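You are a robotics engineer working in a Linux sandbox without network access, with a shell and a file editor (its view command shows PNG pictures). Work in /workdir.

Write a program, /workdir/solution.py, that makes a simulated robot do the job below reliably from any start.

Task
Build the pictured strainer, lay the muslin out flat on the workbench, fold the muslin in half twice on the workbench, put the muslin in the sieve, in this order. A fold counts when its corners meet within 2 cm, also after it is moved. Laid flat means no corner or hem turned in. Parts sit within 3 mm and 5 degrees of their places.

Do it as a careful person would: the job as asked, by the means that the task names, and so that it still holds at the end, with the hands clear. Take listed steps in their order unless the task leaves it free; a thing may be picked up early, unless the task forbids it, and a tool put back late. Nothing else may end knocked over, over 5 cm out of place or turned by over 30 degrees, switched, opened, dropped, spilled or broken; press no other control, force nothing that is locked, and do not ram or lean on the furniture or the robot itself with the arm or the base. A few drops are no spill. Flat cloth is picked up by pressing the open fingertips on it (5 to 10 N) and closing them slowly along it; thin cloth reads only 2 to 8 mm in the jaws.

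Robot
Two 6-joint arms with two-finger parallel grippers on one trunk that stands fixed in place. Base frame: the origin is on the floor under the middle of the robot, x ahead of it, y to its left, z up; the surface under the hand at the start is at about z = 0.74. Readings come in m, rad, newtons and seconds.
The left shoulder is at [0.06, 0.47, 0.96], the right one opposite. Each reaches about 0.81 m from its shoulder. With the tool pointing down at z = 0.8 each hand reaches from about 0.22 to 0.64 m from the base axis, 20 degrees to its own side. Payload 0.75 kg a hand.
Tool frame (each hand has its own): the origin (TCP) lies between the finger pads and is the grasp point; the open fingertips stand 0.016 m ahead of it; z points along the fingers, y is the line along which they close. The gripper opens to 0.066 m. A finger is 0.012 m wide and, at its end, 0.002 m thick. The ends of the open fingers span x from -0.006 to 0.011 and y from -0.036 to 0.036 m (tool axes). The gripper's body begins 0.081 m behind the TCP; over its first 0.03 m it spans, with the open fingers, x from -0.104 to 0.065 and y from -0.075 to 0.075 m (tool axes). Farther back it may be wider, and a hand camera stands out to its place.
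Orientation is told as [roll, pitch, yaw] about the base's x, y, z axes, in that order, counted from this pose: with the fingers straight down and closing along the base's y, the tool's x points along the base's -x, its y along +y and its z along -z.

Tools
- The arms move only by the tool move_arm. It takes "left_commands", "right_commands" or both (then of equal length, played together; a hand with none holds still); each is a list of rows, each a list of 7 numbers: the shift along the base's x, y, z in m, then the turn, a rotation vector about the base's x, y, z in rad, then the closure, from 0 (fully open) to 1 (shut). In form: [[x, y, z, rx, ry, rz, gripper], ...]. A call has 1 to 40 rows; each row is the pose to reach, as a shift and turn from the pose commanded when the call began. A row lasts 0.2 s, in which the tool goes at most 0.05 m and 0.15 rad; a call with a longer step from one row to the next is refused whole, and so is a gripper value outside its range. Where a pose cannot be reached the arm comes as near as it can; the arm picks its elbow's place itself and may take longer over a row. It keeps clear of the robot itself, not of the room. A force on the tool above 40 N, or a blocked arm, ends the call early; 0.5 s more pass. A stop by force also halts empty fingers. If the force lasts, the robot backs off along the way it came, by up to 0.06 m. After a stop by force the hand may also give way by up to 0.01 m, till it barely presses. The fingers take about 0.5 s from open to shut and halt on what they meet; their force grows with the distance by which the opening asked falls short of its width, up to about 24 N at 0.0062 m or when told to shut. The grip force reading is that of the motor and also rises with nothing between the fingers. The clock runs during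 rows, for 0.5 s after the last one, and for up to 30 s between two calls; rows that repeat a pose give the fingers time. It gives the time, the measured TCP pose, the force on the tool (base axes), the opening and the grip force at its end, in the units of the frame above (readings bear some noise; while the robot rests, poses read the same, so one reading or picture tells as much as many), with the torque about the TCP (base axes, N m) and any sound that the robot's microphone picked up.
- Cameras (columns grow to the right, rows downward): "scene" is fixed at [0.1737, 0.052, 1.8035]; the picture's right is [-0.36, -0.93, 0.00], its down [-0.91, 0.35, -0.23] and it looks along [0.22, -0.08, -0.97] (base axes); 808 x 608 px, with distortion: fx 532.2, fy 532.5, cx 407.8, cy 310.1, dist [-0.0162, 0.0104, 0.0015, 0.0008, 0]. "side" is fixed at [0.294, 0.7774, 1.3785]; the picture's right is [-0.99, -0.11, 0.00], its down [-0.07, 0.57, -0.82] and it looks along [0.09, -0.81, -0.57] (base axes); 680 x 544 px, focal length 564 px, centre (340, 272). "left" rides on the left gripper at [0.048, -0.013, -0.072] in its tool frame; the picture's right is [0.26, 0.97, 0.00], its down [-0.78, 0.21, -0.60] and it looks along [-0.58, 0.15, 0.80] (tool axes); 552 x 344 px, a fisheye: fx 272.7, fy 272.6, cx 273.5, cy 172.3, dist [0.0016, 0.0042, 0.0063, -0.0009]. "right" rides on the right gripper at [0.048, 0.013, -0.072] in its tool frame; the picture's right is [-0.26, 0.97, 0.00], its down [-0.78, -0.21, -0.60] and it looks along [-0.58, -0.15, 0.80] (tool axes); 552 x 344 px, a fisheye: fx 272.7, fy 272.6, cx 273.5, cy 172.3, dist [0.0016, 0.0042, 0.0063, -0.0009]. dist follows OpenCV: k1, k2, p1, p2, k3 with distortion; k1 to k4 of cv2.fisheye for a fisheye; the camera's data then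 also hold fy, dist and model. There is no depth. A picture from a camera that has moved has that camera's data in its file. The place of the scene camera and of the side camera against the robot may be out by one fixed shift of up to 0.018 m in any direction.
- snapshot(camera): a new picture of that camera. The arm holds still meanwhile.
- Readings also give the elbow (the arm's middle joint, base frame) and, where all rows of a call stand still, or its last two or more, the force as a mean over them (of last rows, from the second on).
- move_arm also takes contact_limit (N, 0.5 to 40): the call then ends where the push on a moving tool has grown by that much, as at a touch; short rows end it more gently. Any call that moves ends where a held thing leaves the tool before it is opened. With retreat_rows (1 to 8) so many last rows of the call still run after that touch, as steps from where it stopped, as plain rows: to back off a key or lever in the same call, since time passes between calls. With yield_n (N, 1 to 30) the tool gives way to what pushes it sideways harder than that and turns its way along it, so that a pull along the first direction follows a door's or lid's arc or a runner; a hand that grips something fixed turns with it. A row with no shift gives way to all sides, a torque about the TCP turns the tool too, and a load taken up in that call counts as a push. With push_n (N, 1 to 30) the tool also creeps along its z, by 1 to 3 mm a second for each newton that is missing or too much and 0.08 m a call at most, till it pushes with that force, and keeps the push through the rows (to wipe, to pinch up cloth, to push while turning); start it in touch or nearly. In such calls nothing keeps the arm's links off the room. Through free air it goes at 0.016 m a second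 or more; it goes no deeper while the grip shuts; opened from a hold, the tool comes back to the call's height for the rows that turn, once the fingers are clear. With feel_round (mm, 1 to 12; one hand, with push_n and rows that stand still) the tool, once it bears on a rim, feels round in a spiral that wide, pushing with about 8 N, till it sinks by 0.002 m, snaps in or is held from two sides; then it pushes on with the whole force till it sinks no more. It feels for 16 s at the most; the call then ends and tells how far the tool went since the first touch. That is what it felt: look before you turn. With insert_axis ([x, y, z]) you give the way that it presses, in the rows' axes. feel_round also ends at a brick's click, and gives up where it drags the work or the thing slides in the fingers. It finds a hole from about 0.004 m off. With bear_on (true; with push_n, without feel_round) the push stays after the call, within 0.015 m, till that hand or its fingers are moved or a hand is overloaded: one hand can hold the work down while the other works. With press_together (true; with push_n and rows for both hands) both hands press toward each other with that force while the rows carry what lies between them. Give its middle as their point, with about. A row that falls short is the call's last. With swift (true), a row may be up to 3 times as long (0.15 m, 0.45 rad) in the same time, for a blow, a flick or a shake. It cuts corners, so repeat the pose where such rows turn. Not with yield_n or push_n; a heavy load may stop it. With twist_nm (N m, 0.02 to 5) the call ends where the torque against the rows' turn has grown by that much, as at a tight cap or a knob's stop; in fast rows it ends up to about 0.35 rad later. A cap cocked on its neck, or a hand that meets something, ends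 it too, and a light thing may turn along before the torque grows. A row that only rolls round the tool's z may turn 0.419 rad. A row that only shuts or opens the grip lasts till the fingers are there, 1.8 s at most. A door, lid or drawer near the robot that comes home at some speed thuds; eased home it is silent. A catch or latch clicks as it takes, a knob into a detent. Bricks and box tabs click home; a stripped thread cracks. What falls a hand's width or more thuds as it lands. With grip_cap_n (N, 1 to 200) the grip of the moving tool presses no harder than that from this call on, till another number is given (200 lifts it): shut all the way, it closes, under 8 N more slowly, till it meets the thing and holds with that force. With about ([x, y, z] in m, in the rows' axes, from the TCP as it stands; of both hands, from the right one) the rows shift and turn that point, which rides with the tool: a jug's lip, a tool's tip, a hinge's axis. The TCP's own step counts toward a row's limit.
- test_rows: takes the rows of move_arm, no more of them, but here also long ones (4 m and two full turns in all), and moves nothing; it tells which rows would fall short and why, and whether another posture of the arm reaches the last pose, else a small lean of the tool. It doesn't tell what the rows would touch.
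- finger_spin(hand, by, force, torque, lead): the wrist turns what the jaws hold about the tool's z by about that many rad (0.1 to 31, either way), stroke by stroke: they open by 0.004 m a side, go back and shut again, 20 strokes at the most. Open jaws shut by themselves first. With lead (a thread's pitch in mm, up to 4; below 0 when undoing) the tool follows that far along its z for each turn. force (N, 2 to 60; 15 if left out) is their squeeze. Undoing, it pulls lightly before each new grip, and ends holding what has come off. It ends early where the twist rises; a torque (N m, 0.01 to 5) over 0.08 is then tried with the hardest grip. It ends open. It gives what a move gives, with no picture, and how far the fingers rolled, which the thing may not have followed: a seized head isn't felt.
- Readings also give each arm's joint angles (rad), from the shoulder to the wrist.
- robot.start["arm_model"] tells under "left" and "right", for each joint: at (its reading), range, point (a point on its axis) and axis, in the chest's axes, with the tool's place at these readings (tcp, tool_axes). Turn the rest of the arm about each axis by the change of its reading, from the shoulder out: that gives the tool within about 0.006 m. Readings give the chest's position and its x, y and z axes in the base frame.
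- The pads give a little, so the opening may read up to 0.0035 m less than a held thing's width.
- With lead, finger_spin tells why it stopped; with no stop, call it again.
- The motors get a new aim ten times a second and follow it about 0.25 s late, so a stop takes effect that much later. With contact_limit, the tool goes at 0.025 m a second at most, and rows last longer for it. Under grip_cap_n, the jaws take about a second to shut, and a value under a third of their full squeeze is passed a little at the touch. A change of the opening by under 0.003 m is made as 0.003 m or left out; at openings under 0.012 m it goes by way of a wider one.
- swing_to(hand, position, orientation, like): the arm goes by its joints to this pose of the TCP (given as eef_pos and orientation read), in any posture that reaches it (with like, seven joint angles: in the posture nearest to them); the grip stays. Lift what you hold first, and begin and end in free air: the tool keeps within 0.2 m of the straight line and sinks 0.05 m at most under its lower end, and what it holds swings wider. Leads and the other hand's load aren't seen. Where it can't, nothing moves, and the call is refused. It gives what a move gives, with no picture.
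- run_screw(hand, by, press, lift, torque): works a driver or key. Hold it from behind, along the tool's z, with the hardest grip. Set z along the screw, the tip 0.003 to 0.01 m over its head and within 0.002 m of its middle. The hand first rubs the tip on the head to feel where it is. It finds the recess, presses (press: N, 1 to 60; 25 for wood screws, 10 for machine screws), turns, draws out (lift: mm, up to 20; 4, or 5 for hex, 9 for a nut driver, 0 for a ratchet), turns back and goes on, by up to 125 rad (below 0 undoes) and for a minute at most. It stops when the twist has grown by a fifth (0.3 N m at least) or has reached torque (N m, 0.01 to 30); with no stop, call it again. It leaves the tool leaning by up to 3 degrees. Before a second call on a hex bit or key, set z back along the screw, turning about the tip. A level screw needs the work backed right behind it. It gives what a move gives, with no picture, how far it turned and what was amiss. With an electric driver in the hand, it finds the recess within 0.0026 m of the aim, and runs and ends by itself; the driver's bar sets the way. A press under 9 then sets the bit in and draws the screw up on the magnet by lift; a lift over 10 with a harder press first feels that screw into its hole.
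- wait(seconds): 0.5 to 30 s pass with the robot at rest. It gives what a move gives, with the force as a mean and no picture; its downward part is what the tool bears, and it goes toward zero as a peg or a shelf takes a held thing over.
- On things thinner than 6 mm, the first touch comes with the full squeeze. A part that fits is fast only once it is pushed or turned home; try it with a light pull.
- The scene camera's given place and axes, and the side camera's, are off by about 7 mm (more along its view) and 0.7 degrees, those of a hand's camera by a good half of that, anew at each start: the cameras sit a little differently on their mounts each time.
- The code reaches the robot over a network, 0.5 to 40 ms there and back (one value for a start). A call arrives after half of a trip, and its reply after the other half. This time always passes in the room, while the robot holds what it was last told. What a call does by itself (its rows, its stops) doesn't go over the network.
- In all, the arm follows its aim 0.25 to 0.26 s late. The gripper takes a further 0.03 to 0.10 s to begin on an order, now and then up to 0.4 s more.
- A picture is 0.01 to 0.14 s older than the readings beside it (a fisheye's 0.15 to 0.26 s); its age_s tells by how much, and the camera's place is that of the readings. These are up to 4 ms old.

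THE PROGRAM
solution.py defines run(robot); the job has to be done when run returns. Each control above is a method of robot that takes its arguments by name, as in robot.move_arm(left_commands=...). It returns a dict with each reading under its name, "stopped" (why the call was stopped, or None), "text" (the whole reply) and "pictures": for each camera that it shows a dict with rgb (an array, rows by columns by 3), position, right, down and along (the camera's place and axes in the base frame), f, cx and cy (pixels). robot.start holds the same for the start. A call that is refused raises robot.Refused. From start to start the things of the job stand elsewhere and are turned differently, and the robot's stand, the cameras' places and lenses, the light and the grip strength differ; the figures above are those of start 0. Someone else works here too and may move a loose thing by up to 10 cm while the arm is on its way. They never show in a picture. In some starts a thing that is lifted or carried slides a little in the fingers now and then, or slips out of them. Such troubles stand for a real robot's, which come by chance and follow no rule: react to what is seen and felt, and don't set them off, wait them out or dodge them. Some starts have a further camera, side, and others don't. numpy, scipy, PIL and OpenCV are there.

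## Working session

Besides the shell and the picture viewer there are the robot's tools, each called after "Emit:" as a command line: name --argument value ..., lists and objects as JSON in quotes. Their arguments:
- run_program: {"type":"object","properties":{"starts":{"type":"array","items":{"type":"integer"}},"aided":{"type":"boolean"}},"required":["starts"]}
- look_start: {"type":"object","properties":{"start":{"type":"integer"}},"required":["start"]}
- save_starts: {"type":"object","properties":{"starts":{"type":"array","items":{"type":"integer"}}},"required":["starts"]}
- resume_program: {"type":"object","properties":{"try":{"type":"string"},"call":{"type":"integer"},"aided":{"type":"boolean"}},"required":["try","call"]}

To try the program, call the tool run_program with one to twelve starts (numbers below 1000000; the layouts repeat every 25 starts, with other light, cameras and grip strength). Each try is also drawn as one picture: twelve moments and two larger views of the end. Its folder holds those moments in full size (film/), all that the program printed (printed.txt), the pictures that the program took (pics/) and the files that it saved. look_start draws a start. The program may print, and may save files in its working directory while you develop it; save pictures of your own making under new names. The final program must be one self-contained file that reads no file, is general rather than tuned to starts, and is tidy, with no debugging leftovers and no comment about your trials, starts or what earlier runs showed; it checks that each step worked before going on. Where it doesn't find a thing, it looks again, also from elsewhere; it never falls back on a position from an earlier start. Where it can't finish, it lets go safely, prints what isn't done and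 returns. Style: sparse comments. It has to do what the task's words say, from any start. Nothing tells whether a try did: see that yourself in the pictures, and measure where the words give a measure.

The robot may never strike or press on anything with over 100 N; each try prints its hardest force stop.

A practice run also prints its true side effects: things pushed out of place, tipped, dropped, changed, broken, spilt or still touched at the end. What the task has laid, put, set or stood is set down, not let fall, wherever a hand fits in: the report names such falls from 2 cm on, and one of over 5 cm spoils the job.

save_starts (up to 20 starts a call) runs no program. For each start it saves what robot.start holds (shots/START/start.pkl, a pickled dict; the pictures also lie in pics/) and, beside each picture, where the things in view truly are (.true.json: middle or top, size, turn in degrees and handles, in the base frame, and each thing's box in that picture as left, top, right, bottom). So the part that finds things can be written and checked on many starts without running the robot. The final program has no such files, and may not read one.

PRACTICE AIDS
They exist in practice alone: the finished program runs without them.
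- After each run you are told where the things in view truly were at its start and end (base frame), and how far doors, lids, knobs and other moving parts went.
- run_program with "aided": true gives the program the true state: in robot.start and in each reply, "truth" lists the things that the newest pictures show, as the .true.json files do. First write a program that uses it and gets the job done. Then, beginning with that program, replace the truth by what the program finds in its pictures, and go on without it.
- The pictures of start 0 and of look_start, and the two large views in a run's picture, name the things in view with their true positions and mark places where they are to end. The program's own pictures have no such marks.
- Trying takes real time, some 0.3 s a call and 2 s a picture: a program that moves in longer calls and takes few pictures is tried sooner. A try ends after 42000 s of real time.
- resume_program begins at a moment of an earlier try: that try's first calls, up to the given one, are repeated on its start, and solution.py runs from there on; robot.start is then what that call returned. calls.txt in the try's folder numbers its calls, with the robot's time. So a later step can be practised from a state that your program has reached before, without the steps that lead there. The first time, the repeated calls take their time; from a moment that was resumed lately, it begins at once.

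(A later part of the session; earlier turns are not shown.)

```bash
cd /workdir; cat src/reach.py src/cloth.py src/job.py
```

```text
# The hand as boxes in the tool's frame: fingers, knuckles, rail, both camera mounts and wrist.
HAND_BOXES = np.array([[[-0.011, -0.024, -0.025], [0.011, 0.024, -0.005]], [[-0.022, -0.05, -0.081], [0.022, 0.05, -0.03]],
                       [[-0.037, -0.075, -0.115], [0.037, 0.075, -0.081]], [[0.0, -0.028, -0.1], [0.066, 0.028, -0.06]],
                       [[-0.108, -0.03, -0.14], [0.0, 0.03, -0.078]], [[-0.04, -0.045, -0.24], [0.04, 0.045, -0.115]]])
HAND_CORNERS = np.array([[box[i, 0], box[j, 1], box[k, 2]] for box in HAND_BOXES for i in (0, 1) for j in (0, 1) for k in (0, 1)])


def tilted(yaw, tilt):
    """Orientations with the fingers turned by yaw about the vertical and then swung out by the level vector tilt."""
    yaw, tilt = np.atleast_1d(yaw), np.atleast_2d(tilt)
    return rot(at(tilt[:, ::-1] * [1, -1], 0.0)) @ rot(yaw[:, None] * UP) @ DOWN


def yaw_and_tilt(T):
    tilt = unit(T[:2, 2]) * np.arccos(np.clip(-T[2, 2], -1, 1))
    return heading(DOWN @ tilted(0.0, tilt)[0].T @ -T[:3, 0]), tilt


def tip_of(T):
    return apply(T, [0, 0, TIP])


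def rocked(T, e, angle):
    """T turned about its fingertips so that the finger on the side of e goes down."""
    R = rot(angle * np.cross(UP, e)) @ T[:3, :3]
    return frame(R, tip_of(T) - TIP * R[:, 2])


def span_at(height):
    """How far out from the shoulder the wrist gets at a height above it."""
    steep = HIGH[1] + KINK - 0.02
    drop = UPPER * np.cos(steep) - height
    hanging = UPPER * np.sin(steep) + np.sqrt(np.maximum(FORE ** 2 - drop ** 2, 0))
    return np.where(drop > 0.04, hanging, np.sqrt(np.maximum(0.596 ** 2 - height ** 2, 0)))


def gap_to(T, points):
    local = apply(inv(T), points[norm(points - T[:3, 3]) < 0.3])[:, None]
    beyond = np.maximum(HAND_BOXES[:, 0] - local, local - HAND_BOXES[:, 1])
    return (norm(np.maximum(beyond, 0)) + np.minimum(beyond.max(-1), 0)).min(initial=1.0)


def clearance(T, points):
    """How far a hand stays from the bench, from the robot's own stand and from some points."""
    x, _, z = apply(T, HAND_CORNERS[8:]).T
    return min(gap_to(T, points), z.min() - BENCH + 0.004, np.maximum(x - 0.172, z - 0.89).min())


def forearms_gap(arms, poses):
    lines = [np.linspace(*arm.chain(arm.ik(T))[0][1:], 9) for arm, T in zip(arms, poses)]
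    return min(gap_to(poses[0], lines[1]) - 0.04, gap_to(poses[1], lines[0]) - 0.04, norm(lines[0][:, None] - lines[1]).min() - 0.08)


def hand_gaps(first, second):
    """For all pairs of two hands' poses, the widest gap that a plane between them leaves."""
    line = second[0, :3, 3] - first[0, :3, 3]
    if norm(line[:2]) > 0.4:
        return np.ones((len(first), len(second)))
    turn, rise = (a.ravel() for a in np.meshgrid(heading(line) + np.arange(-0.9, 1, 0.3), np.arange(-0.9, 1, 0.225)))
    normals = at((toward(turn) * np.cos(rise)).T, np.sin(rise))
    a, b = (np.float32((HAND_CORNERS @ T[:, :3, :3].transpose(0, 2, 1) + T[:, None, :3, 3]) @ normals.T) for T in (first, second))
    return (b.min(1)[None] - a.max(1)[:, None]).max(-1)


class Wish:
    """A place for the fingertips with the yaw and tilt that would suit best.

    With level the closing line stays level; work gives the poses that the hand will take there, which must be free too."""

    def __init__(self, tip, yaw, tilt, level=False, last=None, turns=(-1.2, 1.2), flip=False, work=lambda T: [T]):
        self.tip, self.yaw, self.tilt = tip, yaw, np.asarray(tilt, float)
        self.level, self.last, self.turns, self.flip, self.work = level, last, turns, flip, work


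class Hands:
    """Leads the fingertips along paths, turning and leaning the hands as reach and obstacles demand."""

    def __init__(self, rig, obstacles):
        self.rig, self.obstacles = rig, obstacles

    def options(self, arm, wish):
        """Poses for a wish with their costs and shortfalls, the cheapest first."""
        bearing, tilt = arm.bearing(wish.tip), wish.tilt
        yaw = np.clip(wish.yaw, bearing - 2.75, bearing + 2.75)
        step = 0.1 if wish.level else 0.2
        yaws = yaw + step * np.arange(round(wish.turns[0] / step), round(wish.turns[1] / step) + 1)
        yaws = np.r_[yaws, [bearing] * int(yaws[0] < bearing < yaws[-1]), *[yaws + a for a in (-np.pi, np.pi) if wish.flip]]
        yaws = yaws[np.abs(yaws - bearing) < 2.8]
        if wish.level:
            yaws, leans = (g.ravel() for g in np.meshgrid(yaws, np.arange(-0.95, 0.96, 0.05)))
            tilts = toward(yaws).T * leans[:, None]
        else:
            tilts = [lean * toward(bearing + np.arange(-1.2, 1.21, 0.2)).T for lean in np.arange(0.1, 1.7, 0.1)]
            tilts += [tilt + r * toward(np.arange(8) * np.pi / 4).T for r in (0.1, 0.25)]
            tilts = np.vstack([tilt, [0, 0], *tilts] + ([wish.last[1]] if wish.last else []))
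            yaws, tilts = np.repeat(yaws, len(tilts)), np.tile(tilts, (len(yaws), 1))
        R = tilted(yaws, tilts)
        pads = wish.tip - TIP * R[:, :, 2] + 0.005 * np.abs(R[:, 2, :1]) * UP
        wrist = pads - R @ (PAD + [0, 0, HAND]) - arm.shoulder
        short = np.maximum(norm(wrist[:, :2]) - np.minimum(span_at(wrist[:, 2] - 0.035 * wish.level), span_at(wrist[:, 2]) - 0.012 * wish.level), 0)
        pads -= short[:, None] * at(unit(wrist[:, :2]), 0.0)
        cost = np.abs(wrap(yaws - yaw, np.pi)) + 0.6 * (np.abs(yaws - yaw) > np.pi / 2) + norm(tilts - tilt) + 100 * short + arm.awkward(R, pads)
        if wish.last:
            cost += 0.5 * np.abs(yaws - wish.last[0]) + 0.7 * norm(tilts - wish.last[1])
        best = np.argsort(cost)[:400]
        poses = np.tile(np.eye(4), (len(best), 1, 1))
        poses[:, :3, :3], poses[:, :3, 3] = R[best], pads[best]
        return cost[best], poses, short[best]

    def stances(self, wishes, strict=False):
        """Poses for one or both hands that keep clear of things and of each other."""
        arms = self.rig.arms
        costs, poses, shorts = zip(*(self.options(arm, wishes[arm]) if arm in wishes else (np.zeros(1), arm.pose[None], np.zeros(1)) for arm in arms))
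        gaps = hand_gaps(*poses)
        total, rooms = costs[0][:, None] + costs[1] + 200 * np.maximum(0.014 - gaps, 0), {}
        while True:
            pair = np.unravel_index(np.argmin(total), total.shape)
            chosen = [poses[0][pair[0]], poses[1][pair[1]]]
            if not np.isfinite(total[pair]):
                raise Failure('a place is out of reach')
            fresh = [k for k, arm in enumerate(arms) if arm in wishes and (arm, pair[k]) not in rooms]
            for k in fresh:
                work = wishes[arms[k]].work(chosen[k])
                room = rooms[arms[k], pair[k]] = min(min(clearance(T, self.obstacles), float(arms[k].reaches(T))) for T in work)
                cost = 40 * max(0.012 - room, 0) + 300 * max(0.004 - room, 0) + 2 * (room <= 0) if arms[k].reaches(chosen[k]) else np.inf
                (total.T if k else total)[pair[k]] += cost
            if not fresh:
                if pair in rooms or len(rooms) > 900:
                    break
                rooms[pair] = forearms_gap(arms, chosen)
                total[pair] += 200 * max(0.012 - rooms[pair], 0)
        self.cost = total[pair]
        self.why = gaps[pair], [(shorts[k][pair[k]], rooms.get((arm, pair[k]))) for k, arm in enumerate(arms)]
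        if strict and (gaps[pair] < 0.007 or any(shorts[k][pair[k]] > 0.003 or rooms.get((arm, pair[k]), 1) < 0.001 for k, arm in enumerate(arms))):
            raise Failure('a place is out of reach')
        return {arm: T for arm, T in zip(arms, chosen) if arm in wishes}

    def route(self, routes):
        """Each route lists places for the fingertips and ends in a pose; gives poses in which the hands turn evenly on the way."""
        places = {arm: np.array([arm.tip, *way, tip_of(T)]) for arm, (way, T) in routes.items()}
        marks = np.r_[0, np.cumsum(np.max([norm(np.diff(p, axis=0)) for p in places.values()], 0) + 1e-6)]
        times = np.concatenate([[0]] + [np.linspace(a, b, int(np.ceil((b - a) / 0.04)) + 1)[1:] for a, b in zip(marks, marks[1:])])
        steps = [{arm: arm.pose for arm in routes}] + [{arm: T for arm, (_, T) in routes.items()}] * (len(times) - 1)

        def attitude(arm, T):
            yaw, tilt = yaw_and_tilt(T)
            return np.r_[arm.bearing(T[:3, 3]) + wrap(yaw - arm.bearing(T[:3, 3])), tilt]

        def swept(A, B):
            return [between(A, B, t) for t in (0, 0.35, 0.7)]

        def wish(arm, i, neighbour, careful):
            first, final, last = (attitude(arm, steps[k][arm]) for k in (0, -1, neighbour))
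            now = first + np.clip(1.4 * times[i] / marks[-1] - 0.15, 0, 1) * (final - first)
            now += 0.6 * careful * (last - now)
            return Wish(np.array([np.interp(times[i], marks, c) for c in places[arm].T]), now[0], now[1:], last=(last[0], last[1:]),
                        work=lambda T: swept(T, steps[neighbour][arm]) if careful else [T])

        inner = range(1, len(times) - 1)
        for i in inner:
            steps[i] = self.stances({arm: wish(arm, i, i - 1, False) for arm in routes})
        for side in (1, -1):
            for i in inner[::-side]:
                tight = {arm: min(clearance(T, self.obstacles) for T in swept(steps[i][arm], steps[i + side][arm])) < 0.002 for arm in routes}
                if any(tight.values()):
                    steps[i] = self.stances({arm: wish(arm, i, i + side, tight[arm]) for arm in routes})
        return {arm: [step[arm] for step in steps[1:]] for arm in routes}

    def travel(self, routes, step=0.04, **options):
        return self.rig.move(self.route(routes), step, **options)


SIDE = 0.272


def cross(a, b):
    return a[..., 0] * b[..., 1] - a[..., 1] * b[..., 0]


def turned(v, a):
    return v @ spin(2, a)[:2, :2].T


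def creamy(view):
    """How much each pixel looks like the muslin rather than the bench, the wood or the robot."""
    a, b, light = tints(view).transpose(2, 0, 1)
    return ramp(a, 0.04, 0.18) * ramp(a - 0.5 * b, 0.44, 0.36) * ramp(light - 3 * b, -1.1, -0.7)


def green(view):
    return ramp(tints(view)[..., 0], 0.13, 0.07)


def largest(mask):
    labels, n = ndimage.label(cv2.morphologyEx(mask.astype(np.uint8), cv2.MORPH_OPEN, np.ones((3, 3), np.uint8)))
    return ndimage.binary_fill_holes(labels == 1 + np.argmax(np.bincount(labels.ravel())[1:])) if n else None


class Corner:
    """A point of a silhouette, the direction into the cloth, the outline's turn there, and the slant at which to pinch it."""

    def __init__(self, p, inward, turn=np.pi / 2, slant=0.0):
        self.p, self.inward, self.turn, self.slant = p, inward, turn, slant

    def slanted(self, slant):
        return Corner(self.p, self.inward, self.turn, slant)


class Patch:
    """The muslin's silhouette, as an anticlockwise line of points a millimetre apart; free marks those beside bare bench."""

    def __init__(self, plan, mask, bare):
        self.plan, self.mask, self.bare, self.area = plan, np.float32(mask), np.float32(bare * ~mask), mask.sum() * plan.step ** 2
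        self.middle = plan.world(np.argwhere(mask).mean(0)[::-1])
        rim = max(cv2.findContours(mask.astype(np.uint8), cv2.RETR_EXTERNAL, cv2.CHAIN_APPROX_NONE)[0], key=len)[:, 0]
        rim = ndimage.gaussian_filter1d(plan.world(rim), 1.5, axis=0, mode='wrap')
        rim = rim if cross(rim, np.roll(rim, -1, 0)).sum() > 0 else rim[::-1]
        rim = np.vstack([rim, rim[:1]])
        run = np.r_[0, np.cumsum(norm(np.diff(rim, axis=0)))]
        self.rim = np.stack([np.interp(np.arange(0, run[-1], 0.001), run, rim[:, k]) for k in (0, 1)], -1)
        self.along = unit(np.roll(self.rim, -4, 0) - np.roll(self.rim, 4, 0))
        outside = self.rim + 0.005 * self.along[:, ::-1] * [1, -1]
        self.free = sample(self.bare, plan.cell(outside)[None], cv2.BORDER_CONSTANT)[0] > 0.5

    def corners(self, n=15, least=0.5):
        back, ahead = np.roll(self.rim, n, 0) - self.rim, np.roll(self.rim, -n, 0) - self.rim
        turn = np.arctan2(cross(-back, ahead), np.sum(-back * ahead, -1))
        peaks = np.flatnonzero((turn == ndimage.maximum_filter1d(turn, 2 * n - 5, mode='wrap')) & (turn > least))
        return [Corner(self.rim[i], unit(unit(back[i]) + unit(ahead[i])), turn[i]) for i in peaks]

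    def edge(self, a, b, reach, trim=0.15):
        """The points of the outline that run along the middle of a line."""
        way = unit(b - a)
        share = (self.rim - a) @ way / norm(b - a)
        return self.rim[self.free & (np.abs(share - 0.5) < 0.5 - trim) & (np.abs(cross(way, self.rim - a)) < reach) & (self.along @ way > 0.8)]

    def quad(self, first):
        """Where the four sides would meet if they ran on straight, anticlockwise from the corner that lies furthest one way."""
        box = cv2.boxPoints(cv2.minAreaRect(np.float32(self.rim * 1000))).astype(float) / 1000
        box = box if cross(box[1] - box[0], box[2] - box[1]) > 0 else box[::-1]
        box, lines = np.roll(box, -np.argmax(box @ first), 0), []
        for a, b in zip(box, np.roll(box, -1, 0)):
            points = self.edge(a, b, 0.05)
            fit = cv2.fitLine(np.float32((points if len(points) > 30 else np.array([a, b])) * 1000), cv2.DIST_L1, 0, 0.01, 0.01).ravel()
            lines.append((fit[2:].astype(float) / 1000, fit[:2].astype(float)))
        return np.array([p + d * cross(q - p, e) / cross(d, e) for (p, d), (q, e) in zip(lines, lines[-1:] + lines[:-1])])

    def square(self, first):
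        """The square that the cloth would fill if it lay flat, anticlockwise from the corner that lies furthest one way."""
        rim, out = self.rim[::3], self.along[::3, ::-1] * [1, -1]

        def place(axis):
            s = rim @ axis
            ends = s.min() + SIDE / 2, s.max() - SIDE / 2
            middles = np.arange(min(ends) - 0.02, max(ends) + 0.02, 0.002)
            beyond = np.abs(s - middles[:, None]) - SIDE / 2
            score = np.sum((np.abs(out @ axis) > 0.97) * (1 - 0.2 * out @ first) * np.exp(-(beyond / 0.004) ** 2) - (beyond > 0.007), 1)
            return score.max(), middles[np.argmax(score)] * axis

        angles = np.radians(np.arange(180))
        scores, middles = zip(*map(place, toward(angles).T))
        k = np.argmax(np.add(scores[:90], scores[90:]))
        middle, axes = middles[k] + middles[k + 90], SIDE / 2 * toward(angles[[k, k + 90]]).T

        def shape(x):
            return np.array([[1 + x[3], x[5] + x[2]], [x[5] - x[2], 1 + x[4]]]) @ axes

        def beyond(x):
            return (np.abs((rim - middle - x[:2]) @ inv(shape(x))).max(1) - 1) * SIDE / 2

        x, _ = solve(beyond, np.zeros(6), [0.01, 0.01, 0.05, 0.01, 0.01, 0.006], np.full(len(rim), 8e3), 0.005)
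        box = middle + x[:2] + np.array([[1, 1], [-1, 1], [-1, -1], [1, -1]]) @ shape(x)
        return np.roll(box, -np.argmax(box @ first), 0)

    def align(self, box, reach, turn=1e-4, sides=(0, 1, 2, 3)):
        """A box moved so that some of its sides lie on the outline."""
        rows, misses, middle = [np.zeros(3)], [0.0], box.mean(0)
        for k in sides:
            points, normal = self.edge(box[k], box[k - 3], reach, 0.07), turned(unit(box[k - 3] - box[k]), np.pi / 2)
            rows += [[*normal, cross(p - middle, normal)] for p in points]
            misses += list((points - box[k]) @ normal)
        x, rows = np.zeros(3), np.array(rows)
        for scale in (reach, 0.005):
            x, _ = solve(lambda x: rows @ x - misses, x, [reach / 2, reach / 2, turn], np.full(len(rows), 2e4), scale)
        return middle + x[:2] + turned(box - middle, x[2])

    def flaws(self, box, reach=SIDE / 2):
        """For each corner of a box, the side of a square as large as what the cloth lacks or has too much near it."""
        cells = np.stack(np.meshgrid(*[np.arange(-0.02, reach, 0.001)] * 2), -1)
        depth, out = cells.min(-1), []
        for k, p in enumerate(box):
            sides = box[[k - 1, k - 3]] - p
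            filled, bare = (sample(layer, self.plan.cell(p + cells @ unit(sides))) for layer in (self.mask, self.bare))
            wrong = bare * (depth > 0.003 + 0.02 * cells.max(-1)) + filled * (depth < -0.005)
            out.append(0.001 * np.sqrt(np.sum(wrong * np.all(cells < norm(sides) / 2, -1))))
        return np.array(out)

    def tip(self, p, inward):
        """The outermost point of the outline along a line through p."""
        return Corner(self.rim[np.argmin((self.rim - p) @ inward + 0.7 * np.abs(cross(inward, self.rim - p)))], inward)

    def tips(self, quad):
        return [self.tip(p, unit(unit(quad[k - 1] - p) + unit(quad[k - 3] - p))) for k, p in enumerate(quad)]

    def confirm(self, corner):
        """A corner from another picture, as this one has it if it shows it well."""
        seen = self.tip(corner.p, corner.inward)
        around = np.argmin(norm(self.rim - seen.p)) + np.arange(-5, 6)
        close = norm(seen.p - corner.p) < (0.012 if corner.turn == np.pi / 2 else 0.006)
        return Corner(seen.p, corner.inward, corner.turn, corner.slant) if close and self.free[around % len(self.free)].mean() > 0.7 else corner


class Job:
    def __init__(self, robot):
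        self.rig = Rig(robot)
        self.left, self.right = self.rig.arms
        self.stand = self.board = None

    def rest(self, arm):
        return frame(rotz(arm.side * 0.2) @ DOWN, [0.22, arm.side * 0.55, 1.1])

    def park(self, *arms):
        arms = [arm for arm in arms or self.rig.arms if apart(arm.pose, self.rest(arm))[0] > 0.03 or not arm.synced]
        paths = {arm: [shifted(arm.pose, max(1.0 - arm.p[2], 0) * UP), self.rest(arm)] for arm in arms if arm.synced or arm.p[2] < 0.97}
        if paths:
            self.rig.move(paths, step=0.048)
        for arm in arms:
            if not arm.synced:
                self.rig.swing(arm, self.rest(arm))

    def calibrate(self):
        for _ in range(3):
            self.park()
            self.rig.scene_pose = None
            scene = self.rig.look()
            stand, seen = find_stand(scene)
            if seen < 0.45:
                continue
            survey = Survey(self.rig, scene, stand)
            for arm in self.rig.arms:
                good = survey.calibrate(arm)
                self.park(arm)
                if not good:
                    break
            else:
                self.stand, self.board = survey.part(0, survey.x), survey.part(1, survey.x)
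                self.survey = survey
                return
        raise Failure('the drip stand was not found')

    def relocate(self):
        """Parks the hands and follows the stand and the board if they have been moved."""
        self.park()
        view = self.rig.look()
        near = locate(view, STAND_EDGES, flat(self.stand), BOARD, 0.009, 0.06)
        stand, seen = near if near[1] > 0.55 else max(near, find_stand(view), key=lambda fit: fit[1])
        if seen > 0.4 and norm(apply(stand, STAND_EDGES.points) - apply(self.stand, STAND_EDGES.points)).max() > 0.003:
            self.stand = stand
        board, sure = locate(view, BOARD_EDGES, flat(self.board), BOARD, 0.009, 0.06)
        if sure < 0.5:
            board, sure = locate(view, BOARD_EDGES, flat(self.stand @ BOARD_FROM_STAND), BOARD, 0.03, 0.15)
        trace_build('relocate', seen, sure, (stand - self.stand)[:2, 3] * 1000, (board - self.board)[:2, 3] * 1000)
        if sure > 0.5 and apart(board, self.board)[0] > 0.003:
            self.board = board
```

```bash
cd /workdir; sed -n 1,290p src/fold.py
```

```text
class Slip(Exception):
    pass


class Pinch:
    """Where the fingertips press, counted from the hem inward; how much lower the outer one stands; the force; the inner one's share of the closing."""

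    def __init__(self, outer, inner, lower, force=7.0, share=0.0):
        self.inner, self.gap, self.rock, self.force, self.share = inner, inner - outer, -lower / (inner - outer), force, share


AT_HEM = [Pinch(-0.006, 0.024, 0.0006), Pinch(-0.007, 0.028, 0.0013), Pinch(-0.009, 0.038, 0.002)]
TOP_LAYER = [Pinch(0.01, depth, 0.0, 7.0, 0.5) for depth in (0.038, 0.044, 0.054)]
BOTH_LAYERS = [Pinch(-0.004, depth, 0.0003, 12.0) for depth in (0.034, 0.042)]
WIPE = Pinch(-0.002, 0.046, -0.0038, 4.0)


class Grip:
    """How a hand pinched the cloth: where, its lean, and its closing line's skew to the normal of the held edge."""

    def __init__(self, arm, T, p, e, normal):
        (yaw, tilt), bearing = yaw_and_tilt(T), arm.bearing(p)
        self.p, self.e, self.normal = p, e, normal
        self.skew = wrap(heading(e) - heading(normal))
        self.yaw, self.lean = bearing + wrap(yaw - bearing) - self.skew, tilt @ toward(yaw)

    def face(self, normal):
        self.yaw, self.normal = self.yaw + wrap(heading(normal) - heading(self.normal)), normal

    def attitude(self, way=None):
        """Yaw and tilt that leave the cloth untwisted while it hangs, or while it runs from the fingers along a way."""
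        if way is None:
            return self.yaw, self.lean * toward(self.yaw) + np.clip(self.skew, -1.2, 1.2) * turned(self.normal, np.pi / 2)
        skew = self.skew * np.sign(way @ self.normal)
        self.e = turned(way, np.clip(skew, -0.5, 0.5))
        return self.yaw + skew, self.lean * toward(self.yaw + skew)


class Scoop:
    """The left hand slanting along the bench's edge, so that its lower finger can dip beside it and pass under jutting cloth."""
    GAP, DIP, JUT = 0.06, 0.018, 0.021
    FINGER = np.array([[x * (0.0065 + 0.42 * back), y * (0.002 + 0.28 * back), -back] for x in (-1, 1) for y in (0, 1) for back in np.arange(0, 0.06, 0.002)])

    def __init__(self, ahead, yaw, slant, roll):
        self.R = spin(2, heading(ahead) + yaw) @ spin(1, roll) @ rot([-slant, 0, 0]) @ DOWN
        finger = self.FINGER @ self.R.T
        self.out = (finger[finger[:, 2] < self.DIP, :2] @ ahead).max() + 0.002
        self.cost = 120 * max(self.out - 0.014, 0) + roll + 0.5 * abs(yaw - 0.5) - slant
        self.angles = np.round([yaw, slant, roll], 2)

    def pose(self, xy, height, opening=GAP):
        """The hand's pose with its lower fingertip at a place."""
        return frame(self.R, at(xy, BENCH + height) - self.R @ [0, opening / 2, TIP])


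class Bench:
    """The free part of the bench: finds the muslin on it, and pinches, leads, drags and smooths it."""
    NEAR, FAR, EDGE, END = -0.232, 0.17, -0.12, -0.55
    BRINK, THICK = -0.239, 0.028

    def __init__(self, job):
        self.job, self.rig = job, job.rig
        self.left, self.right = job.rig.arms
        self.bench = job.board @ inv(BOARD_FROM_STAND)
        self.ahead, self.leftward = self.bench[:2, 0], self.bench[:2, 1]
        self.plan = Plan(self.bench[:2, 3] + [-0.34, -0.66], self.bench[:2, 3] + [0.28, -0.02], 0.001)
        u, w = self.local(self.plan.grid()).transpose(2, 0, 1)
        self.zone = (u > self.NEAR) & (u < self.FAR) & (w < self.EDGE) & (w > self.END)
        self.hands = Hands(self.rig, self.obstacles())
        self.home, self.grips = self.choose_home(), {}

    def world(self, uw):
        return apply(self.bench, at(uw, 0.0))[..., :2]

    def local(self, xy):
        return apply(inv(self.bench), at(xy, 0.0))[..., :2]

    def strainer(self):
        tall = SEAT - BOARD + SIEVE_TALL
        points = [square(SIEVE, z, STEP, n=16).points for z in (tall, tall - 0.024, tall - 0.048, 0.02)]
        points += [[[a * 0.1, b * 0.1, z] for a, b in CORNERS for z in np.arange(0.03, 0.11, 0.015)]]
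        return apply(self.job.stand, np.vstack(points))

    def obstacles(self):
        around = [np.linspace([self.NEAR, self.END, 0.045], [self.FAR, self.END, 0.045], 30), np.linspace([-0.18, -0.06, 0.012], [-0.18, 0.18, 0.012], 16)]
        around += [np.linspace([self.FAR + 0.02 + 0.3 * z, self.END, z], [self.FAR + 0.02 + 0.3 * z, 0.1, z], 40) for z in (0.05, 0.12, 0.19, 0.26)]
        return np.vstack([self.strainer(), apply(self.bench, np.vstack(around))])

    def choose_home(self):
        """Where the muslin's near left corner is to lie, so that both hands get to their places and the scene camera sees all of it."""
        u, w = np.meshgrid(np.arange(self.NEAR + 0.016, -0.16, 0.004), np.arange(self.END + SIDE + 0.04, self.EDGE - 0.02, 0.004))
        A = self.world(np.stack([u, w], -1).reshape(-1, 2))
        needs = (self.left, 0, 0.68), (self.left, SIDE * self.ahead, 0.775), (self.right, SIDE * self.ahead, 0.69)
        spare = np.min([reach - norm(A + d - arm.shoulder[:2]) for arm, d, reach in needs], 0)
        eye, top = self.rig.scene_pose[:3, 3], self.strainer()
        shadow = self.local(eye + (top - eye) * (BENCH - eye[2]) / (top - eye)[:, 2:])[:, 1].min()
        return A[np.argmax(np.minimum(spare, 0) - 0.1 * norm(A - self.world([-0.19, -0.18])) - np.maximum(0.25 - A[:, 0], 0)
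                           - 0.3 * np.clip(w.ravel() + 0.015 - shadow, 0, 0.03))]

    def follow_strainer(self):
        sieve, seen = find_sieve(self.rig.look(None, 'strainer'), SEAT)
        print('strainer', round(seen, 2), mm(self.local(sieve[:2, 3])), round(np.degrees(flat(sieve)[2] - flat(self.bench)[2])))
        if seen > 0.4:
            self.job.stand = level(flat(sieve), BOARD)
            self.hands.obstacles = self.obstacles()

    def make_room(self):
        """Pushes the strainer a little back on its board, by the socket of its near right leg, if the left hand has to lean past it."""
        arm, stand = self.right, self.job.stand
        way = unit(stand[:3, 0] + stand[:3, 1])
        length = min((0.048 - self.local(stand[:2, 3])[0]) / (way[:2] @ self.ahead), 0.1)
        if length > 0.015 and norm(self.home + 0.15 * self.ahead - self.left.shoulder[:2]) > 0.685:
            socket = apply(stand, [-SOCKET, -SOCKET, 0.02]) - 0.0135 * way
            path = [arm.hold(socket + d * way + z * UP, lean=lean) for d, z, lean in ((-0.06, 0.22, 0.3), (-0.04, 0.12, 0.97), (-0.02, 0.03, 0.97), (-0.012, 0, 0.97))]
            self.rig.go(arm, *path, grip=1 - 0.02 / GAPE)
            self.rig.go(arm, arm.hold(socket + length * way, lean=0.97), step=0.006, gain=0)
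            self.rig.go(arm, *path[::-1], self.job.rest(arm))
            self.follow_strainer()
            self.home = self.choose_home()

    def silhouette(self, view, height):
        clear = creamy(view) * (1 - cover(view, self.strainer()))
        mask = largest((self.plan.draw(view, BENCH + height, clear) > 0.5) & self.zone)
        bare = self.plan.draw(view, BENCH + height, green(view))
        return Patch(self.plan, mask, np.maximum(bare, ~self.zone)) if mask is not None and mask.sum() > 2000 else None

    def see(self, tag='', height=0.003):
        """The muslin from the scene camera, or from the right hand's if something hides a part of it."""
        patch = self.silhouette(self.rig.look(None, tag), height)
        if patch is None or np.sum(~patch.free) > 30:
            middle = self.home + SIDE / 2 * (self.ahead - self.leftward)
            self.rig.go(self.right, peer(self.right, at(middle - 0.1 * toward(self.right.bearing(middle)), BENCH + 0.47), at(middle, BENCH)), step=0.048, grip=0.0)
            patch = self.silhouette(self.rig.look(self.right, 'overview'), height) or patch
        if patch is None:
            raise Failure('the muslin is not on the free part of the bench')
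        return patch

    def close_up(self, arm, xy, tag='above'):
        view, plan = self.rig.look(arm, tag), Plan(xy - 0.06, xy + 0.06, 0.0005)
        cloth, bare = (plan.draw(view, BENCH + 0.002, layer * (1 - fingers(view))) for layer in (creamy(view), green(view)))
        mask = largest(cloth > 0.5)
        return Patch(plan, mask, bare) if mask is not None and mask.sum() > 400 else None

    def wish(self, arm, xy, height, yaw=None, lean=0.25, **options):
        """Fingertips over a place, leaning a little away from the other hand."""
        yaw = arm.bearing(xy) if yaw is None else yaw
        return Wish(at(xy, BENCH + height), yaw, lean * np.cos(yaw - self.facing(arm, xy)) * toward(yaw), **options)

    def facing(self, arm, xy):
        return heading(toward(arm.bearing(xy)) - 0.5 * arm.side * self.leftward)

    def visit(self, poses, height=0.07, **options):
        """Takes empty hands to poses, over the top of whatever is in the way."""
        routes = {}
        for arm, T in poses.items():
            a, b = arm.tip, tip_of(T)
            path = self.local(a + np.linspace(0, 1, 20)[:, None] * (b - a))
            z = BENCH + (0.22 if np.any((path[:, 1] > -0.15) & (path[:, 0] > -0.2)) else height) * (norm((b - a)[:2]) > 0.06)
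            routes[arm] = [at(a, max(a[2], z)), at(b, max(b[2], z))], T
        return self.hands.travel(routes, 0.048, **options)

    def withdraw(self, *arms):
        spots = {self.left: self.world([-0.25, 0.11]), self.right: self.world([-0.15, -0.58])}
        poses = self.hands.stances({arm: self.wish(arm, spots[arm], 0.25) for arm in arms or self.rig.arms})
        self.visit(poses, 0.1, grip=0.2)
        for arm, T in poses.items():
            if not arm.synced:
                self.rig.swing(arm, T)

    def aim(self, T, corner, depth):
        """T shifted to where the inner finger is to press near a corner, and the closing line into the cloth."""
        e = T[:2, 1] * np.sign(T[:2, 1] @ corner.inward + 1e-9)
        return shifted(T, at(corner.p + depth * unit(corner.inward + e) - tip_of(T)[:2], 0.0)), at(e, 0.0)

    def grasps(self, corners, how):
        def work(T, corner):
            T, e = self.aim(T, corner, depth)
            return [shifted(rocked(T, e, how.rock), -d * e) for d in (how.gap / 2, how.share * how.gap)]

        wishes, depth = {}, how.inner
        for arm, c in corners.items():
            turn = np.clip(c.slant, -0.7, 0.7)
            p, facing = c.p + 0.7 * depth * turned(c.inward, turn / 2), self.facing(arm, c.p)
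            yaw = facing + wrap(heading(c.inward) + turn - np.pi / 2 - facing, np.pi)
            wishes[arm] = self.wish(arm, p, 0, yaw, 0.0, level=True, turns=(-1.05 - turn, 1.05 - turn), flip=True, work=lambda T, c=c: work(T, c))
        return {arm: self.aim(T, corners[arm], depth) for arm, T in self.hands.stances(wishes, True).items()}

    def can_pinch(self, corners, how=AT_HEM[0]):
        try:
            return bool(self.grasps(corners, how))
        except Failure:
            return False

    def stroke(self, grasps, how, gaps, lift):
        """Presses the fingertips down while they shut or open through these gaps, one of them staying where it is."""
        gaps = np.r_[[gaps[0]] * 2, gaps, [gaps[-1]] * 3]
        poses = {arm: [shifted(rocked(T, e, how.rock), (g / 2 + how.share * (how.gap - g)) * (how.rock * UP - e)) for g in gaps] for arm, (T, e) in grasps.items()}
        self.rig.move({arm: [shifted(way[0], z * UP) for z in (0.02, 0.005)] for arm, way in poses.items()}, 0.02, grip=1 - gaps[0] / GAPE)
        push = np.r_[0, 0.5, np.ones(len(gaps) - 3), 0.3][:, None] * -how.force * UP
        self.rig.play(poses, {arm: 1 - gaps / GAPE for arm in poses}, {arm: push for arm in poses}, dogged=True)
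        self.rig.move({arm: [shifted(way[-1], lift * UP)] for arm, way in poses.items()}, 0.014, dogged=True, gain=0)

    def pinch(self, corners, how, box):
        """Finds each corner again from close by and pinches it; gives the corners as found."""
        grasps, found = self.grasps(corners, how), {}
        self.visit({arm: shifted(T, 0.03 * UP - 0.02 * at(T[:2, 2], 0.0) - 0.7 * how.inner * e) for arm, (T, e) in grasps.items()}, grip=0.2)
        for arm, corner in corners.items():
            near = self.close_up(arm, corner.p + 0.02 * corner.inward)
            found[arm] = near.confirm(corner) if near else corner
            T, e = grasps[arm] = self.aim(grasps[arm][0], found[arm], how.inner)
            offset = near.align(box, 0.012)[0] - box[0] if near and box is not None else 0
            self.grips[arm] = Grip(arm, T, tip_of(T)[:2] - offset, e[:2], turned(corner.inward, corner.slant))
        self.stroke(grasps, how, np.linspace(how.gap, 0, 7), 0.016)
        dev_pinch(self, grasps, how)
        return found

    def holds(self, arm):
        return arm.grip == 1 and arm.width > DEV['thin']

    def take(self, corners, ways, box=None):
        for how in ways:
            if self.can_pinch(corners, how):
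                corners = {arm: c for arm, c in self.pinch(corners, how, box).items() if not self.holds(arm)}
                if not corners:
                    return
                self.release(*corners)
        raise Slip

    def release(self, *arms):
        """Opens the hands away from the cloth, so that its tips fall outward."""
        plans = {}
        for arm in arms:
            outward, slant = at(unit(arm.pose[:2, 1]), 0.0) * -np.sign(arm.pose[:2, 1] @ self.grips[arm].e), abs(arm.pose[2, 1])
            track = np.array([(4, 0), (8, 0), (8, 0), (12, 10), (15, 40)]) + slant * np.array([(0, 5), (0, 10), (15, 12), (20, 0), (20, 0)])
            plans[arm] = [shifted(arm.pose, d * outward + z * UP) for d, z in track / 1000]
        self.rig.play(plans, {arm: [1 - 0.024 / GAPE] * 5 for arm in arms}, gain=0, dogged=True)

    def smooth(self, corners):
        """Pins the cloth near each corner with one finger and wipes the corner outward with the other."""
        grasps = self.grasps(corners, WIPE)
        self.visit({arm: shifted(T, 0.04 * UP) for arm, (T, e) in grasps.items()}, grip=0.6)
        self.stroke(grasps, WIPE, np.linspace(0.012, WIPE.gap, 9), 0.04)

    def slide(self, places, gap=0.055, turn=0.0):
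        """Presses the right hand's fingertips on the cloth and slides it over the bench through some places, turning evenly on the way."""
        arm, start = self.right, places[0]
        steps = np.vstack([start] + [np.linspace(a, b, int(norm(b - a) / 0.013) + 2) for a, b in zip(places, places[1:])] + [places[-1]] * 2)
        moves = np.diff(steps, axis=0, prepend=[start])
        turns = turn * np.cumsum(norm(moves)) / (norm(moves).sum() + 1e-6)

        def way(T):
            return [level([*p, a]) @ level([*-start, 0]) @ T for p, a in zip(steps, turns)]

        T = self.hands.stances({arm: self.wish(arm, start, 0.001, heading(self.ahead) + 0.3 - turn, 0.0, level=True, turns=(-0.6, 1.2), work=lambda T: way(T)[::-2])})[arm]
        self.visit({arm: shifted(T, 0.04 * UP)}, grip=1 - gap / GAPE)
        self.rig.go(arm, shifted(T, 0.002 * UP), step=0.015)
        self.rig.play({arm: way(T)}, forces={arm: [-2 * UP, *at(150 * moves[1:-1], -5.0), -UP]}, dogged=True)
        if turn:
            self.rig.play({arm: [shifted(way(T)[-1], at(np.clip(places[-1] - arm.tip[:2], -0.01, 0.01), 0.0))] * 2}, forces={arm: [-4 * UP, -UP]}, dogged=True)
        print('  slide', len(places), mm(self.local(places[-1]) - self.local(start)), round(np.degrees(turn)), 'miss', mm(self.local(arm.tip[:2]) - self.local(places[-1])))
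        self.rig.go(arm, shifted(way(T)[-1], 0.04 * UP), step=0.015, dogged=True, gain=0)
        self.withdraw(arm)

    def lead(self, tracks, way=None, step=0.035, **options):
        """Leads hands that hold cloth through places over the bench; at the end the cloth hangs, or runs along a way."""
        ends = self.hands.stances({arm: Wish(track[-1] + BENCH * UP, *self.grips[arm].attitude(way)) for arm, track in tracks.items()})
        self.hands.travel({arm: ([p + BENCH * UP for p in track[:-1]], ends[arm]) for arm, track in tracks.items()}, step, **options)
        if not all(map(self.holds, tracks)):
            raise Slip

    def draw(self, starts, along, track, way=None, step=0.03):
        """Leads hands from their starts through steps along a direction and up."""
        self.lead({arm: [p + at(d * along, h) for d, h in track] for arm, p in starts.items()}, way, step)

    def hoist(self, places):
        """Lifts the held cloth to hang from some places, and lets it come to rest."""
        self.lead({arm: [at(arm.tip, max(arm.tip[2] - BENCH, 0.03)), at(0.6 * arm.tip + 0.4 * p, 0.7 * p[2]), p] for arm, p in places.items()}, rest=4)
        dev_hang(self)

    def put_down(self):
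        """Draws whatever still hangs from a hand out over the bench toward home, and lets go."""
        arms, diagonal = [arm for arm in self.rig.arms if self.holds(arm)], unit(self.ahead - self.leftward)
        if any(arm.tip[2] > BENCH + 0.045 for arm in arms):
            arm, other = arms[-1], self.rig.other(arms[-1])
            self.rig.jaws({other: 0.04})
            self.withdraw(other)
            track = [arm.tip + 0.05 * UP] + [at(self.home + d * diagonal, BENCH + h) for d, h in ((0.24, 0.37), (0.24, 0.3), (0.04, 0.04))]
            self.hands.travel({arm: (track, self.hands.stances({arm: self.wish(arm, self.home + 0.022 * diagonal, 0.015)})[arm])}, 0.035)
```

```bash
cd /workdir; sed -n 290,540p src/fold.py
```

```text
            self.hands.travel({arm: (track, self.hands.stances({arm: self.wish(arm, self.home + 0.022 * diagonal, 0.015)})[arm])}, 0.035)
            arms = [arm]
        if arms:
            self.release(*arms)
        self.withdraw()


class Folder(Bench):
    def pair(self, first, second, hand):
        """Corners for the left and the right hand; hand is 1 if the cloth lies to the left of the edge between them."""
        return {self.left: first.slanted(hand * np.pi / 4), self.right: second.slanted(-hand * np.pi / 4)}

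    def take_edge(self, corners, box=None, ways=AT_HEM):
        self.take(corners, ways, box)
        for grip in self.grips.values():
            grip.face(np.sign(corners[self.left].slant) * self.ahead)

    def lay(self, span):
        """Hangs the cloth from both hands and draws it out over the bench toward the robot."""
        first, length = self.home + 0.02 * self.ahead - 0.012 * self.leftward, SIDE - 0.018
        ends = {self.left: at(first, 0.0), self.right: at(first - span * self.leftward, 0.0)}
        far = max([length] + [d for d in length + np.arange(0, 0.07, 0.005) if norm(first + d * self.ahead - self.left.shoulder[:2]) < 0.8
                              and self.local(first)[0] + d < self.FAR - 0.03])
        self.hoist({arm: p + at(far * self.ahead, length + 0.025) for arm, p in ends.items()})
        self.draw(ends, self.ahead, [(far - 0.01, length), (0.025, 0.024), (0, 0.012)], self.ahead)

    def drape(self, places):
        """Draws the lower half of the cloth up over the bench's edge; from these places it would hang down to home."""
        out = self.NEAR - 0.024 - self.local(self.home)[0]
        self.hoist({arm: p + at(out * self.ahead, 0.025) for arm, p in places.items()})
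        track = [(out, -0.06), (0.05, -0.075), (0.11, -0.09), (SIDE / 2 + 0.012, -0.095), (SIDE / 2 + 0.004, 0.01 - SIDE / 2)]
        self.draw(places, self.ahead, track, None, 0.025)

    def spread(self, turn):
        """Lays a heap out by two corners. Whichever corner hung lowest lies furthest away afterwards, and is next to the one at home."""
        hand, ways = ((1, AT_HEM), (-1, TOP_LAYER), (1, TOP_LAYER), (-1, TOP_LAYER), (0, TOP_LAYER))[turn % 5]
        print('  spread', turn)
        for attempt in range(3):
            corners = self.see('heap', 0.01).corners()
            first = max(corners, key=lambda c: c.p @ (0.5 * self.leftward - 0.85 * self.ahead) + 0.012 * c.turn)
            seconds = sorted(corners, key=lambda c: c.p @ (self.leftward if hand > 0 else -self.ahead) - 0.004 * c.turn)
            if not hand:
                self.take({self.right: seconds[0]}, ways)
                return self.rig.go(self.right, shifted(self.right.pose, 0.06 * UP))
            for second in seconds[:3 if attempt and norm(first.p - self.home) < 0.035 else 1]:
                if self.can_pinch(self.pair(first, second, hand), ways[0]):
                    self.take_edge(self.pair(first, second, hand), None, ways)
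                    return self.lay(SIDE - 0.008 - 0.75 * ways[0].inner)
            self.slide([first.p + 0.022 * first.inward, self.home + 0.012 * (self.ahead - self.leftward)], 0.013)

    def iron(self, box):
        """Lets the near half of the cloth hang over the bench's edge and draws it up again, to home; that undoes its tucks and pleats."""
        start, shift = box.mean(0) + 0.03 * self.ahead, self.home - box[0]
        shift += (max(self.NEAR + 0.012 - self.local(box + shift)[:, 0].min(), 0) + 0.008) * self.ahead
        brink = self.world([self.NEAR + 0.04, self.local(start + shift)[1]])
        self.slide([start, brink, brink, start + shift])

    def edge_from_home(self, patch, box, hand):
        """The corners at the ends of the near or of the left side, if the hands can pinch them."""
        tips = patch.tips(box)
        corners = self.pair(tips[0], tips[hand], hand)
        return corners if self.local(np.array([tips[0].p, tips[hand].p]))[:, 0].min() > self.NEAR + 0.004 and self.can_pinch(corners) else None

    def flatten(self, spreads=0):
        """Works on the muslin until it lies flat; gives its near corners and its box."""
        irons = smooths = relays = 0
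        for attempt in range(DEV['tries']):
            patch = self.see('state')
            box = patch.square(self.leftward - self.ahead)
            flaws, wide = patch.flaws(box), patch.area > 0.6 * SIDE ** 2
            dev_state(self, patch, box, flaws)
            near = wide and self.edge_from_home(patch, box, 1)
            curls = [{self.right if k else self.left: Corner(box[k], c.inward)} for k, c in enumerate(patch.tips(box)) if flaws[k] > 0.008]
            try:
                if wide and (flaws[:2].max() > 0.008 + 0.012 * irons or not near) and irons < 2:
                    irons += 1
                    self.iron(box)
                elif wide and curls and flaws.max() < 0.03 and not smooths:
                    smooths += 1
                    for curl in filter(lambda curl: self.can_pinch(curl, WIPE), curls):
                        self.smooth(curl)
                        self.withdraw(*curl)
                        print('  smooth', *[a.name[0] for a in curl])
                elif near and flaws.max() < min(0.014 + 0.002 * relays, 0.02) and patch.area > 0.9 * SIDE ** 2:
                    return near, box
                else:
                    irons = smooths = 0
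                    edge = wide and relays % 5 < 4 and ((relays + DEV['on']) % 2 and near or self.edge_from_home(patch, box, -1) or near)
                    relays, spreads = relays + wide, spreads + (not edge)
                    if edge:
                        print('  relay', 'A' if edge is near else 'B')
                        self.take_edge(edge)
                        self.lay(min(norm(self.left.tip - self.right.tip) + 0.03, SIDE - 0.026))
                    else:
                        self.spread(spreads - 1)
                    self.put_down()
            except Slip:
                print('  SLIP')
                self.put_down()
        raise Failure('the muslin does not lie flat')

    def land(self, box, spots, along, height, track=((0.04, 0.036), (0.012, 0.01), (0, 0))):
        """Sets the held edge down on the lower layer; spots are its places on that layer's box, which the hands' cameras follow."""
        shifts = {arm: np.zeros(2) for arm in spots}
        for d, h in track:
            self.draw({arm: at(p + shifts[arm], height) for arm, p in spots.items()}, along, [(d, h)], along, 0.01 + 0.4 * d)
            for arm, p in spots.items():
                near = self.close_up(arm, p + shifts[arm], 'land')
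                if near:
                    shifts[arm] = near.align(box + shifts[arm], 0.015)[0] - box[0]
            print('  land', *[mm(s @ self.bench[:2, :2]) for s in shifts.values()])

    def first_fold(self, corners, box):
        """Lifts the near edge, lays the lower half of the cloth down and the upper half back on it."""
        self.take_edge(corners, box)
        along, normal, width, length = *unit(box[[1, 3]] - box[0]), *norm(box[[1, 3]] - box[0])
        places = {arm: at(self.home - (grip.p - box[0]) @ along * self.leftward, (box[3] - grip.p) @ normal) for arm, grip in self.grips.items()}
        for _ in range(3):
            self.drape(places)
            hem = self.home + np.array([[0, 0], [width, 0], [width, 0.1], [0, 0.1]]) @ [-self.leftward, self.ahead]
            patch = self.silhouette(self.rig.look(None, 'half'), 0.003)
            hem = patch.align(hem, 0.04, 0.04, (3, 0, 1)) if patch else hem
            flaws = patch.flaws(hem + [[0], [0], [0.1], [0.1]] * unit(hem[3] - hem[0]), 0.07)[:2] if patch else np.zeros(2)
            dev_half(self, hem, flaws)
            if flaws.max() < 0.014:
                break
        axes = unit(hem[[1, 3]] - hem[0])
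        spots = {arm: hem[0] + [(self.home - p[:2]) @ self.leftward, length - p[2] - 0.004] @ axes for arm, p in places.items()}
        self.land(hem, spots, axes[1], 0.012)
        dev_held(self)
        self.release(self.left, self.right)
        dev_tips(self, 'raw1')
        self.withdraw()

    def second_fold(self, patch):
        """Lays the right end of the strip over on its left end."""
        arm, box = self.right, patch.quad(self.leftward - self.ahead)
        along, normal = unit(box[1] - box[0]), turned(unit(box[2] - box[1]), np.pi / 2)
        self.take({arm: patch.tip(box[1] + DEV['aside'] * unit(box[2] - box[1]), normal)}, BOTH_LAYERS, box)
        p = self.grips[arm].p
        spot = ((box[1] - p) @ along + 0.003) * along + cross(along, p - box[1]) * unit(box[3] - box[0])
        self.draw({arm: at(p, 0.0)}, -along, DEV['track'], along, 0.015)
        dev_hang(self)
        seen = self.silhouette(self.rig.look(None, 'half'), 0.003)
        stub = box[[0, 0, 3, 3]] + [[0], [0.1], [0.1], [0]] * along
        stub = seen.align(stub, 0.025, 0.04, (2, 3, 0)) if seen else stub
        print('  stub', mm(self.local(stub[0]) - self.local(box[0])))
        self.land(stub, {arm: stub[0] + spot}, along, 0.02, ((0.04, 0.01), (0.012, 0.004), (0, 0)))
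        dev_tips(self, 'held2')
        self.release(arm)
        self.rig.look(arm, 'released')
        self.withdraw(arm)

    def plan_scoop(self, w):
        """The best way to scoop under a hem that crosses the bench's edge at w."""
        arm, angles = self.left, np.mgrid[-0.2:0.61:0.1, 0.45:0.91:0.075, 0:0.51:0.05].reshape(3, -1).T
        for scoop in sorted((Scoop(self.ahead, *a) for a in angles), key=lambda scoop: scoop.cost):
            outer, inner, last = self.world([[self.BRINK - scoop.out - 0.003, w + d] for d in (0.016, -0.03)] + [[self.BRINK, w - 0.036]])
            poses = [scoop.pose(outer, 0.02), scoop.pose(outer, -scoop.DIP), scoop.pose(inner, -scoop.DIP), scoop.pose(last, 0.003, 0)]
            body = np.vstack([apply(T, HAND_CORNERS[16:]) for T in poses])
            if (body[:, 0].min() > 0.145 and body[:, 2].min() > BENCH + 0.008
                    and all(arm.reaches(T, 0.01) and np.isfinite(arm.awkward(T[None, :3, :3], T[None, :3, 3])) and gap_to(T, self.hands.obstacles) > 0.002 for T in poses)
                    and self.rig.allows(arm, [shifted(poses[0], 0.2 * UP), *poses[1:]])):
                print('  stance', scoop.angles, mm(scoop.out))
                return scoop
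        raise Failure('there is no room to pick the folded muslin up')

    def see_brink(self, w):
        """Where the left hand's camera has the bench's edge and a hem that crosses it near w, and how far the cloth juts."""
        view = self.rig.look(self.left, 'brink')
        eye, (u, v) = at(self.local(view.eye), view.eye[2] - BENCH), np.mgrid[-0.045:0.025:0.0005, 0.03:-0.06:-0.0005]
        pixels = view.project(at(self.world(np.stack([self.BRINK + u, w + v], -1)), BENCH + 0.001))
        cloth, bare, light = (sample(np.float32(layer), pixels) for layer in (creamy(view), green(view), tints(view)[..., 2]))
        hem = np.argmax(np.cumsum(0.5 - cloth[88:108].mean(0)))
        beside = bare[:, max(hem - 30, 0):max(hem - 6, 1)] > 0.5
        if not 8 < hem < 130 or beside.mean() < 0.1:
            raise Slip
        under = self.BRINK + u[np.argmax(np.cumsum(0.5 - beside.mean(1))), 0]
        brink = eye[0] + (under - eye[0]) * (1 + self.THICK / eye[2])
        rises = ndimage.gaussian_filter((light - 0.3 * bare)[:, hem + 16:hem + 44], 1.5, order=(1, 0))
        end = self.BRINK + np.median(u[np.argmax(rises, 0), 0])
        print('  brink', mm([brink - self.BRINK, v[0, hem], brink - end]), '#', view.number)
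        return np.array([brink, w + v[0, hem]]), brink - end

    def shove(self, box, goal):
        """Slides the cloth from a box to another near the bench's edge, pressing so far off its middle that it turns by itself."""
        shift, turn, (along, normal) = (goal - box).mean(0), wrap(heading(goal[1] - goal[0]) - heading(box[1] - box[0])), unit(box[[1, 3]] - box[0])
        aside = np.clip((0.27 * norm(box[2] - box[0])) ** 2 * turn / min(shift @ normal, -0.005), *np.array([-0.27, 0.27]) * norm(box[1] - box[0]))
        start = box[:2].mean(0) + 0.05 * normal + aside * along
        self.slide([start, goal[0] + turned(start - box[0], turn)], 0.05, turn + 1e-6)

    def jut(self, box, scoop, w):
        """Slides the cloth till its near left corner juts over the bench's edge; gives its box and where its left side crosses that edge."""
        slant = np.clip((self.EDGE - w) / norm(box[3] - box[0]), 0.12, 0.25)
        corner = self.world([self.BRINK - scoop.JUT - 0.012 * slant, w - scoop.JUT * slant])
        for attempt in range(4):
            goal = corner + turned(box - box[0], slant + heading(-self.leftward) - heading(box[1] - box[0]))
            self.shove(box, goal)
            patch, box = self.silhouette(self.rig.look(None, 'jut'), 0.004), goal
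            for reach in (0.025, 0.01) if patch else ():
                box = patch.align(box, reach, 0.1, (1, 2, 3))
            print('  jutted', mm(self.local(box[0]) - self.local(corner)), round(np.degrees(heading(box[1] - box[0]) - heading(-self.leftward))), '#', len(LOG))
            self.visit({self.left: scoop.pose(self.world([self.BRINK - 0.012, w + 0.016]), 0.025)}, grip=1 - scoop.GAP / GAPE)
            spot, jut = self.see_brink(w)
            if abs(jut - scoop.JUT) < 0.004 + 0.001 * attempt:
                return box, spot - [0, scoop.out * slant]
            corner += ((box[0] - corner) @ self.ahead + jut - scoop.JUT) * self.ahead
            self.withdraw(self.left)
        raise Slip

    def scoop(self, box, deep=0.026):
        """Takes the four loose corners by their faces, with one finger passing under them all."""
        arm, w = self.left, self.local(self.home)[1]
        scoop = self.plan_scoop(w)
        (box, spot), out, dip, gap = self.jut(box, scoop, w), scoop.out, scoop.DIP, scoop.GAP
        track = [(out, 0.012, h) for h in (0.005, -0.01, -dip, -dip)] + [(out, d, -dip) for d in np.linspace(0.004, -deep, 4)]
        track += [(u, -deep - d, h) for u, d, h in ((out - 0.001, 0.001, -0.012), (0.011, 0.002, -0.005), (0.009, 0.005, 0.002), (0.005, 0.007, 0.005))]
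        gaps = np.r_[[gap] * len(track), np.linspace(gap, 0, 8), 0, 0]
        poses = [scoop.pose(self.world(spot + [-u, d]), h, g) for (u, d, h), g in zip(track + track[-1:] * 10, gaps)]
        self.rig.play({arm: poses[:4]}, gain=0, dogged=True)
        dev_low(self, spot)
        self.rig.play({arm: poses[4:8]}, gain=0, dogged=True)
        dev_low(self, spot)
        self.rig.play({arm: poses[8:]}, {arm: 1 - gaps[8:] / GAPE}, gain=0, dogged=True)
        dev_scooped(self)
        if arm.width < DEV['thin']:
            raise Slip
        self.grips[arm] = Grip(arm, arm.pose, box[0] + [0.017, 0.014] @ unit(box[[1, 3]] - box[0]), -unit(arm.pose[:2, 1]), unit(box[2] - box[0]))

    def carry(self):
        """Lifts the packet by its loose corners and lays it in the sieve."""
        arm, length, mesh = self.left, SIDE / np.sqrt(2) - 0.024, SEAT + MESH - BENCH
        way = unit(self.ahead - self.leftward)
        way = max(unit(np.array(CORNERS) @ self.job.stand[:2, :2].T), key=lambda d: d @ way)
        self.draw({arm: at(arm.tip, 0.0)}, way, [(0.025, 0.05), (0.05, 0.12), (0.06, length), (0.03, mesh + length + 0.06)], None, 0.025)
        dev_tips(self, 'up')
        self.grips[arm].face(way)
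        end = {arm: at(self.job.stand[:2, 3] - (length / 2 - 0.018) * way - 0.006 * turned(way, np.pi / 2), mesh)}
        self.draw(end, way, [(length + 0.02, length + 0.06), (length + 0.02, length + 0.02)])
        side(self.rig, 'hang')
        self.draw(end, way, [(length + 0.015, length), (length - 0.015, length - 0.012), (0.35 * length, 0.5 * length), (0, 0.012)], way, 0.02)
        self.rig.look(arm, 'laid')
        dev_tips(self, 'down')
        self.release(arm)
```

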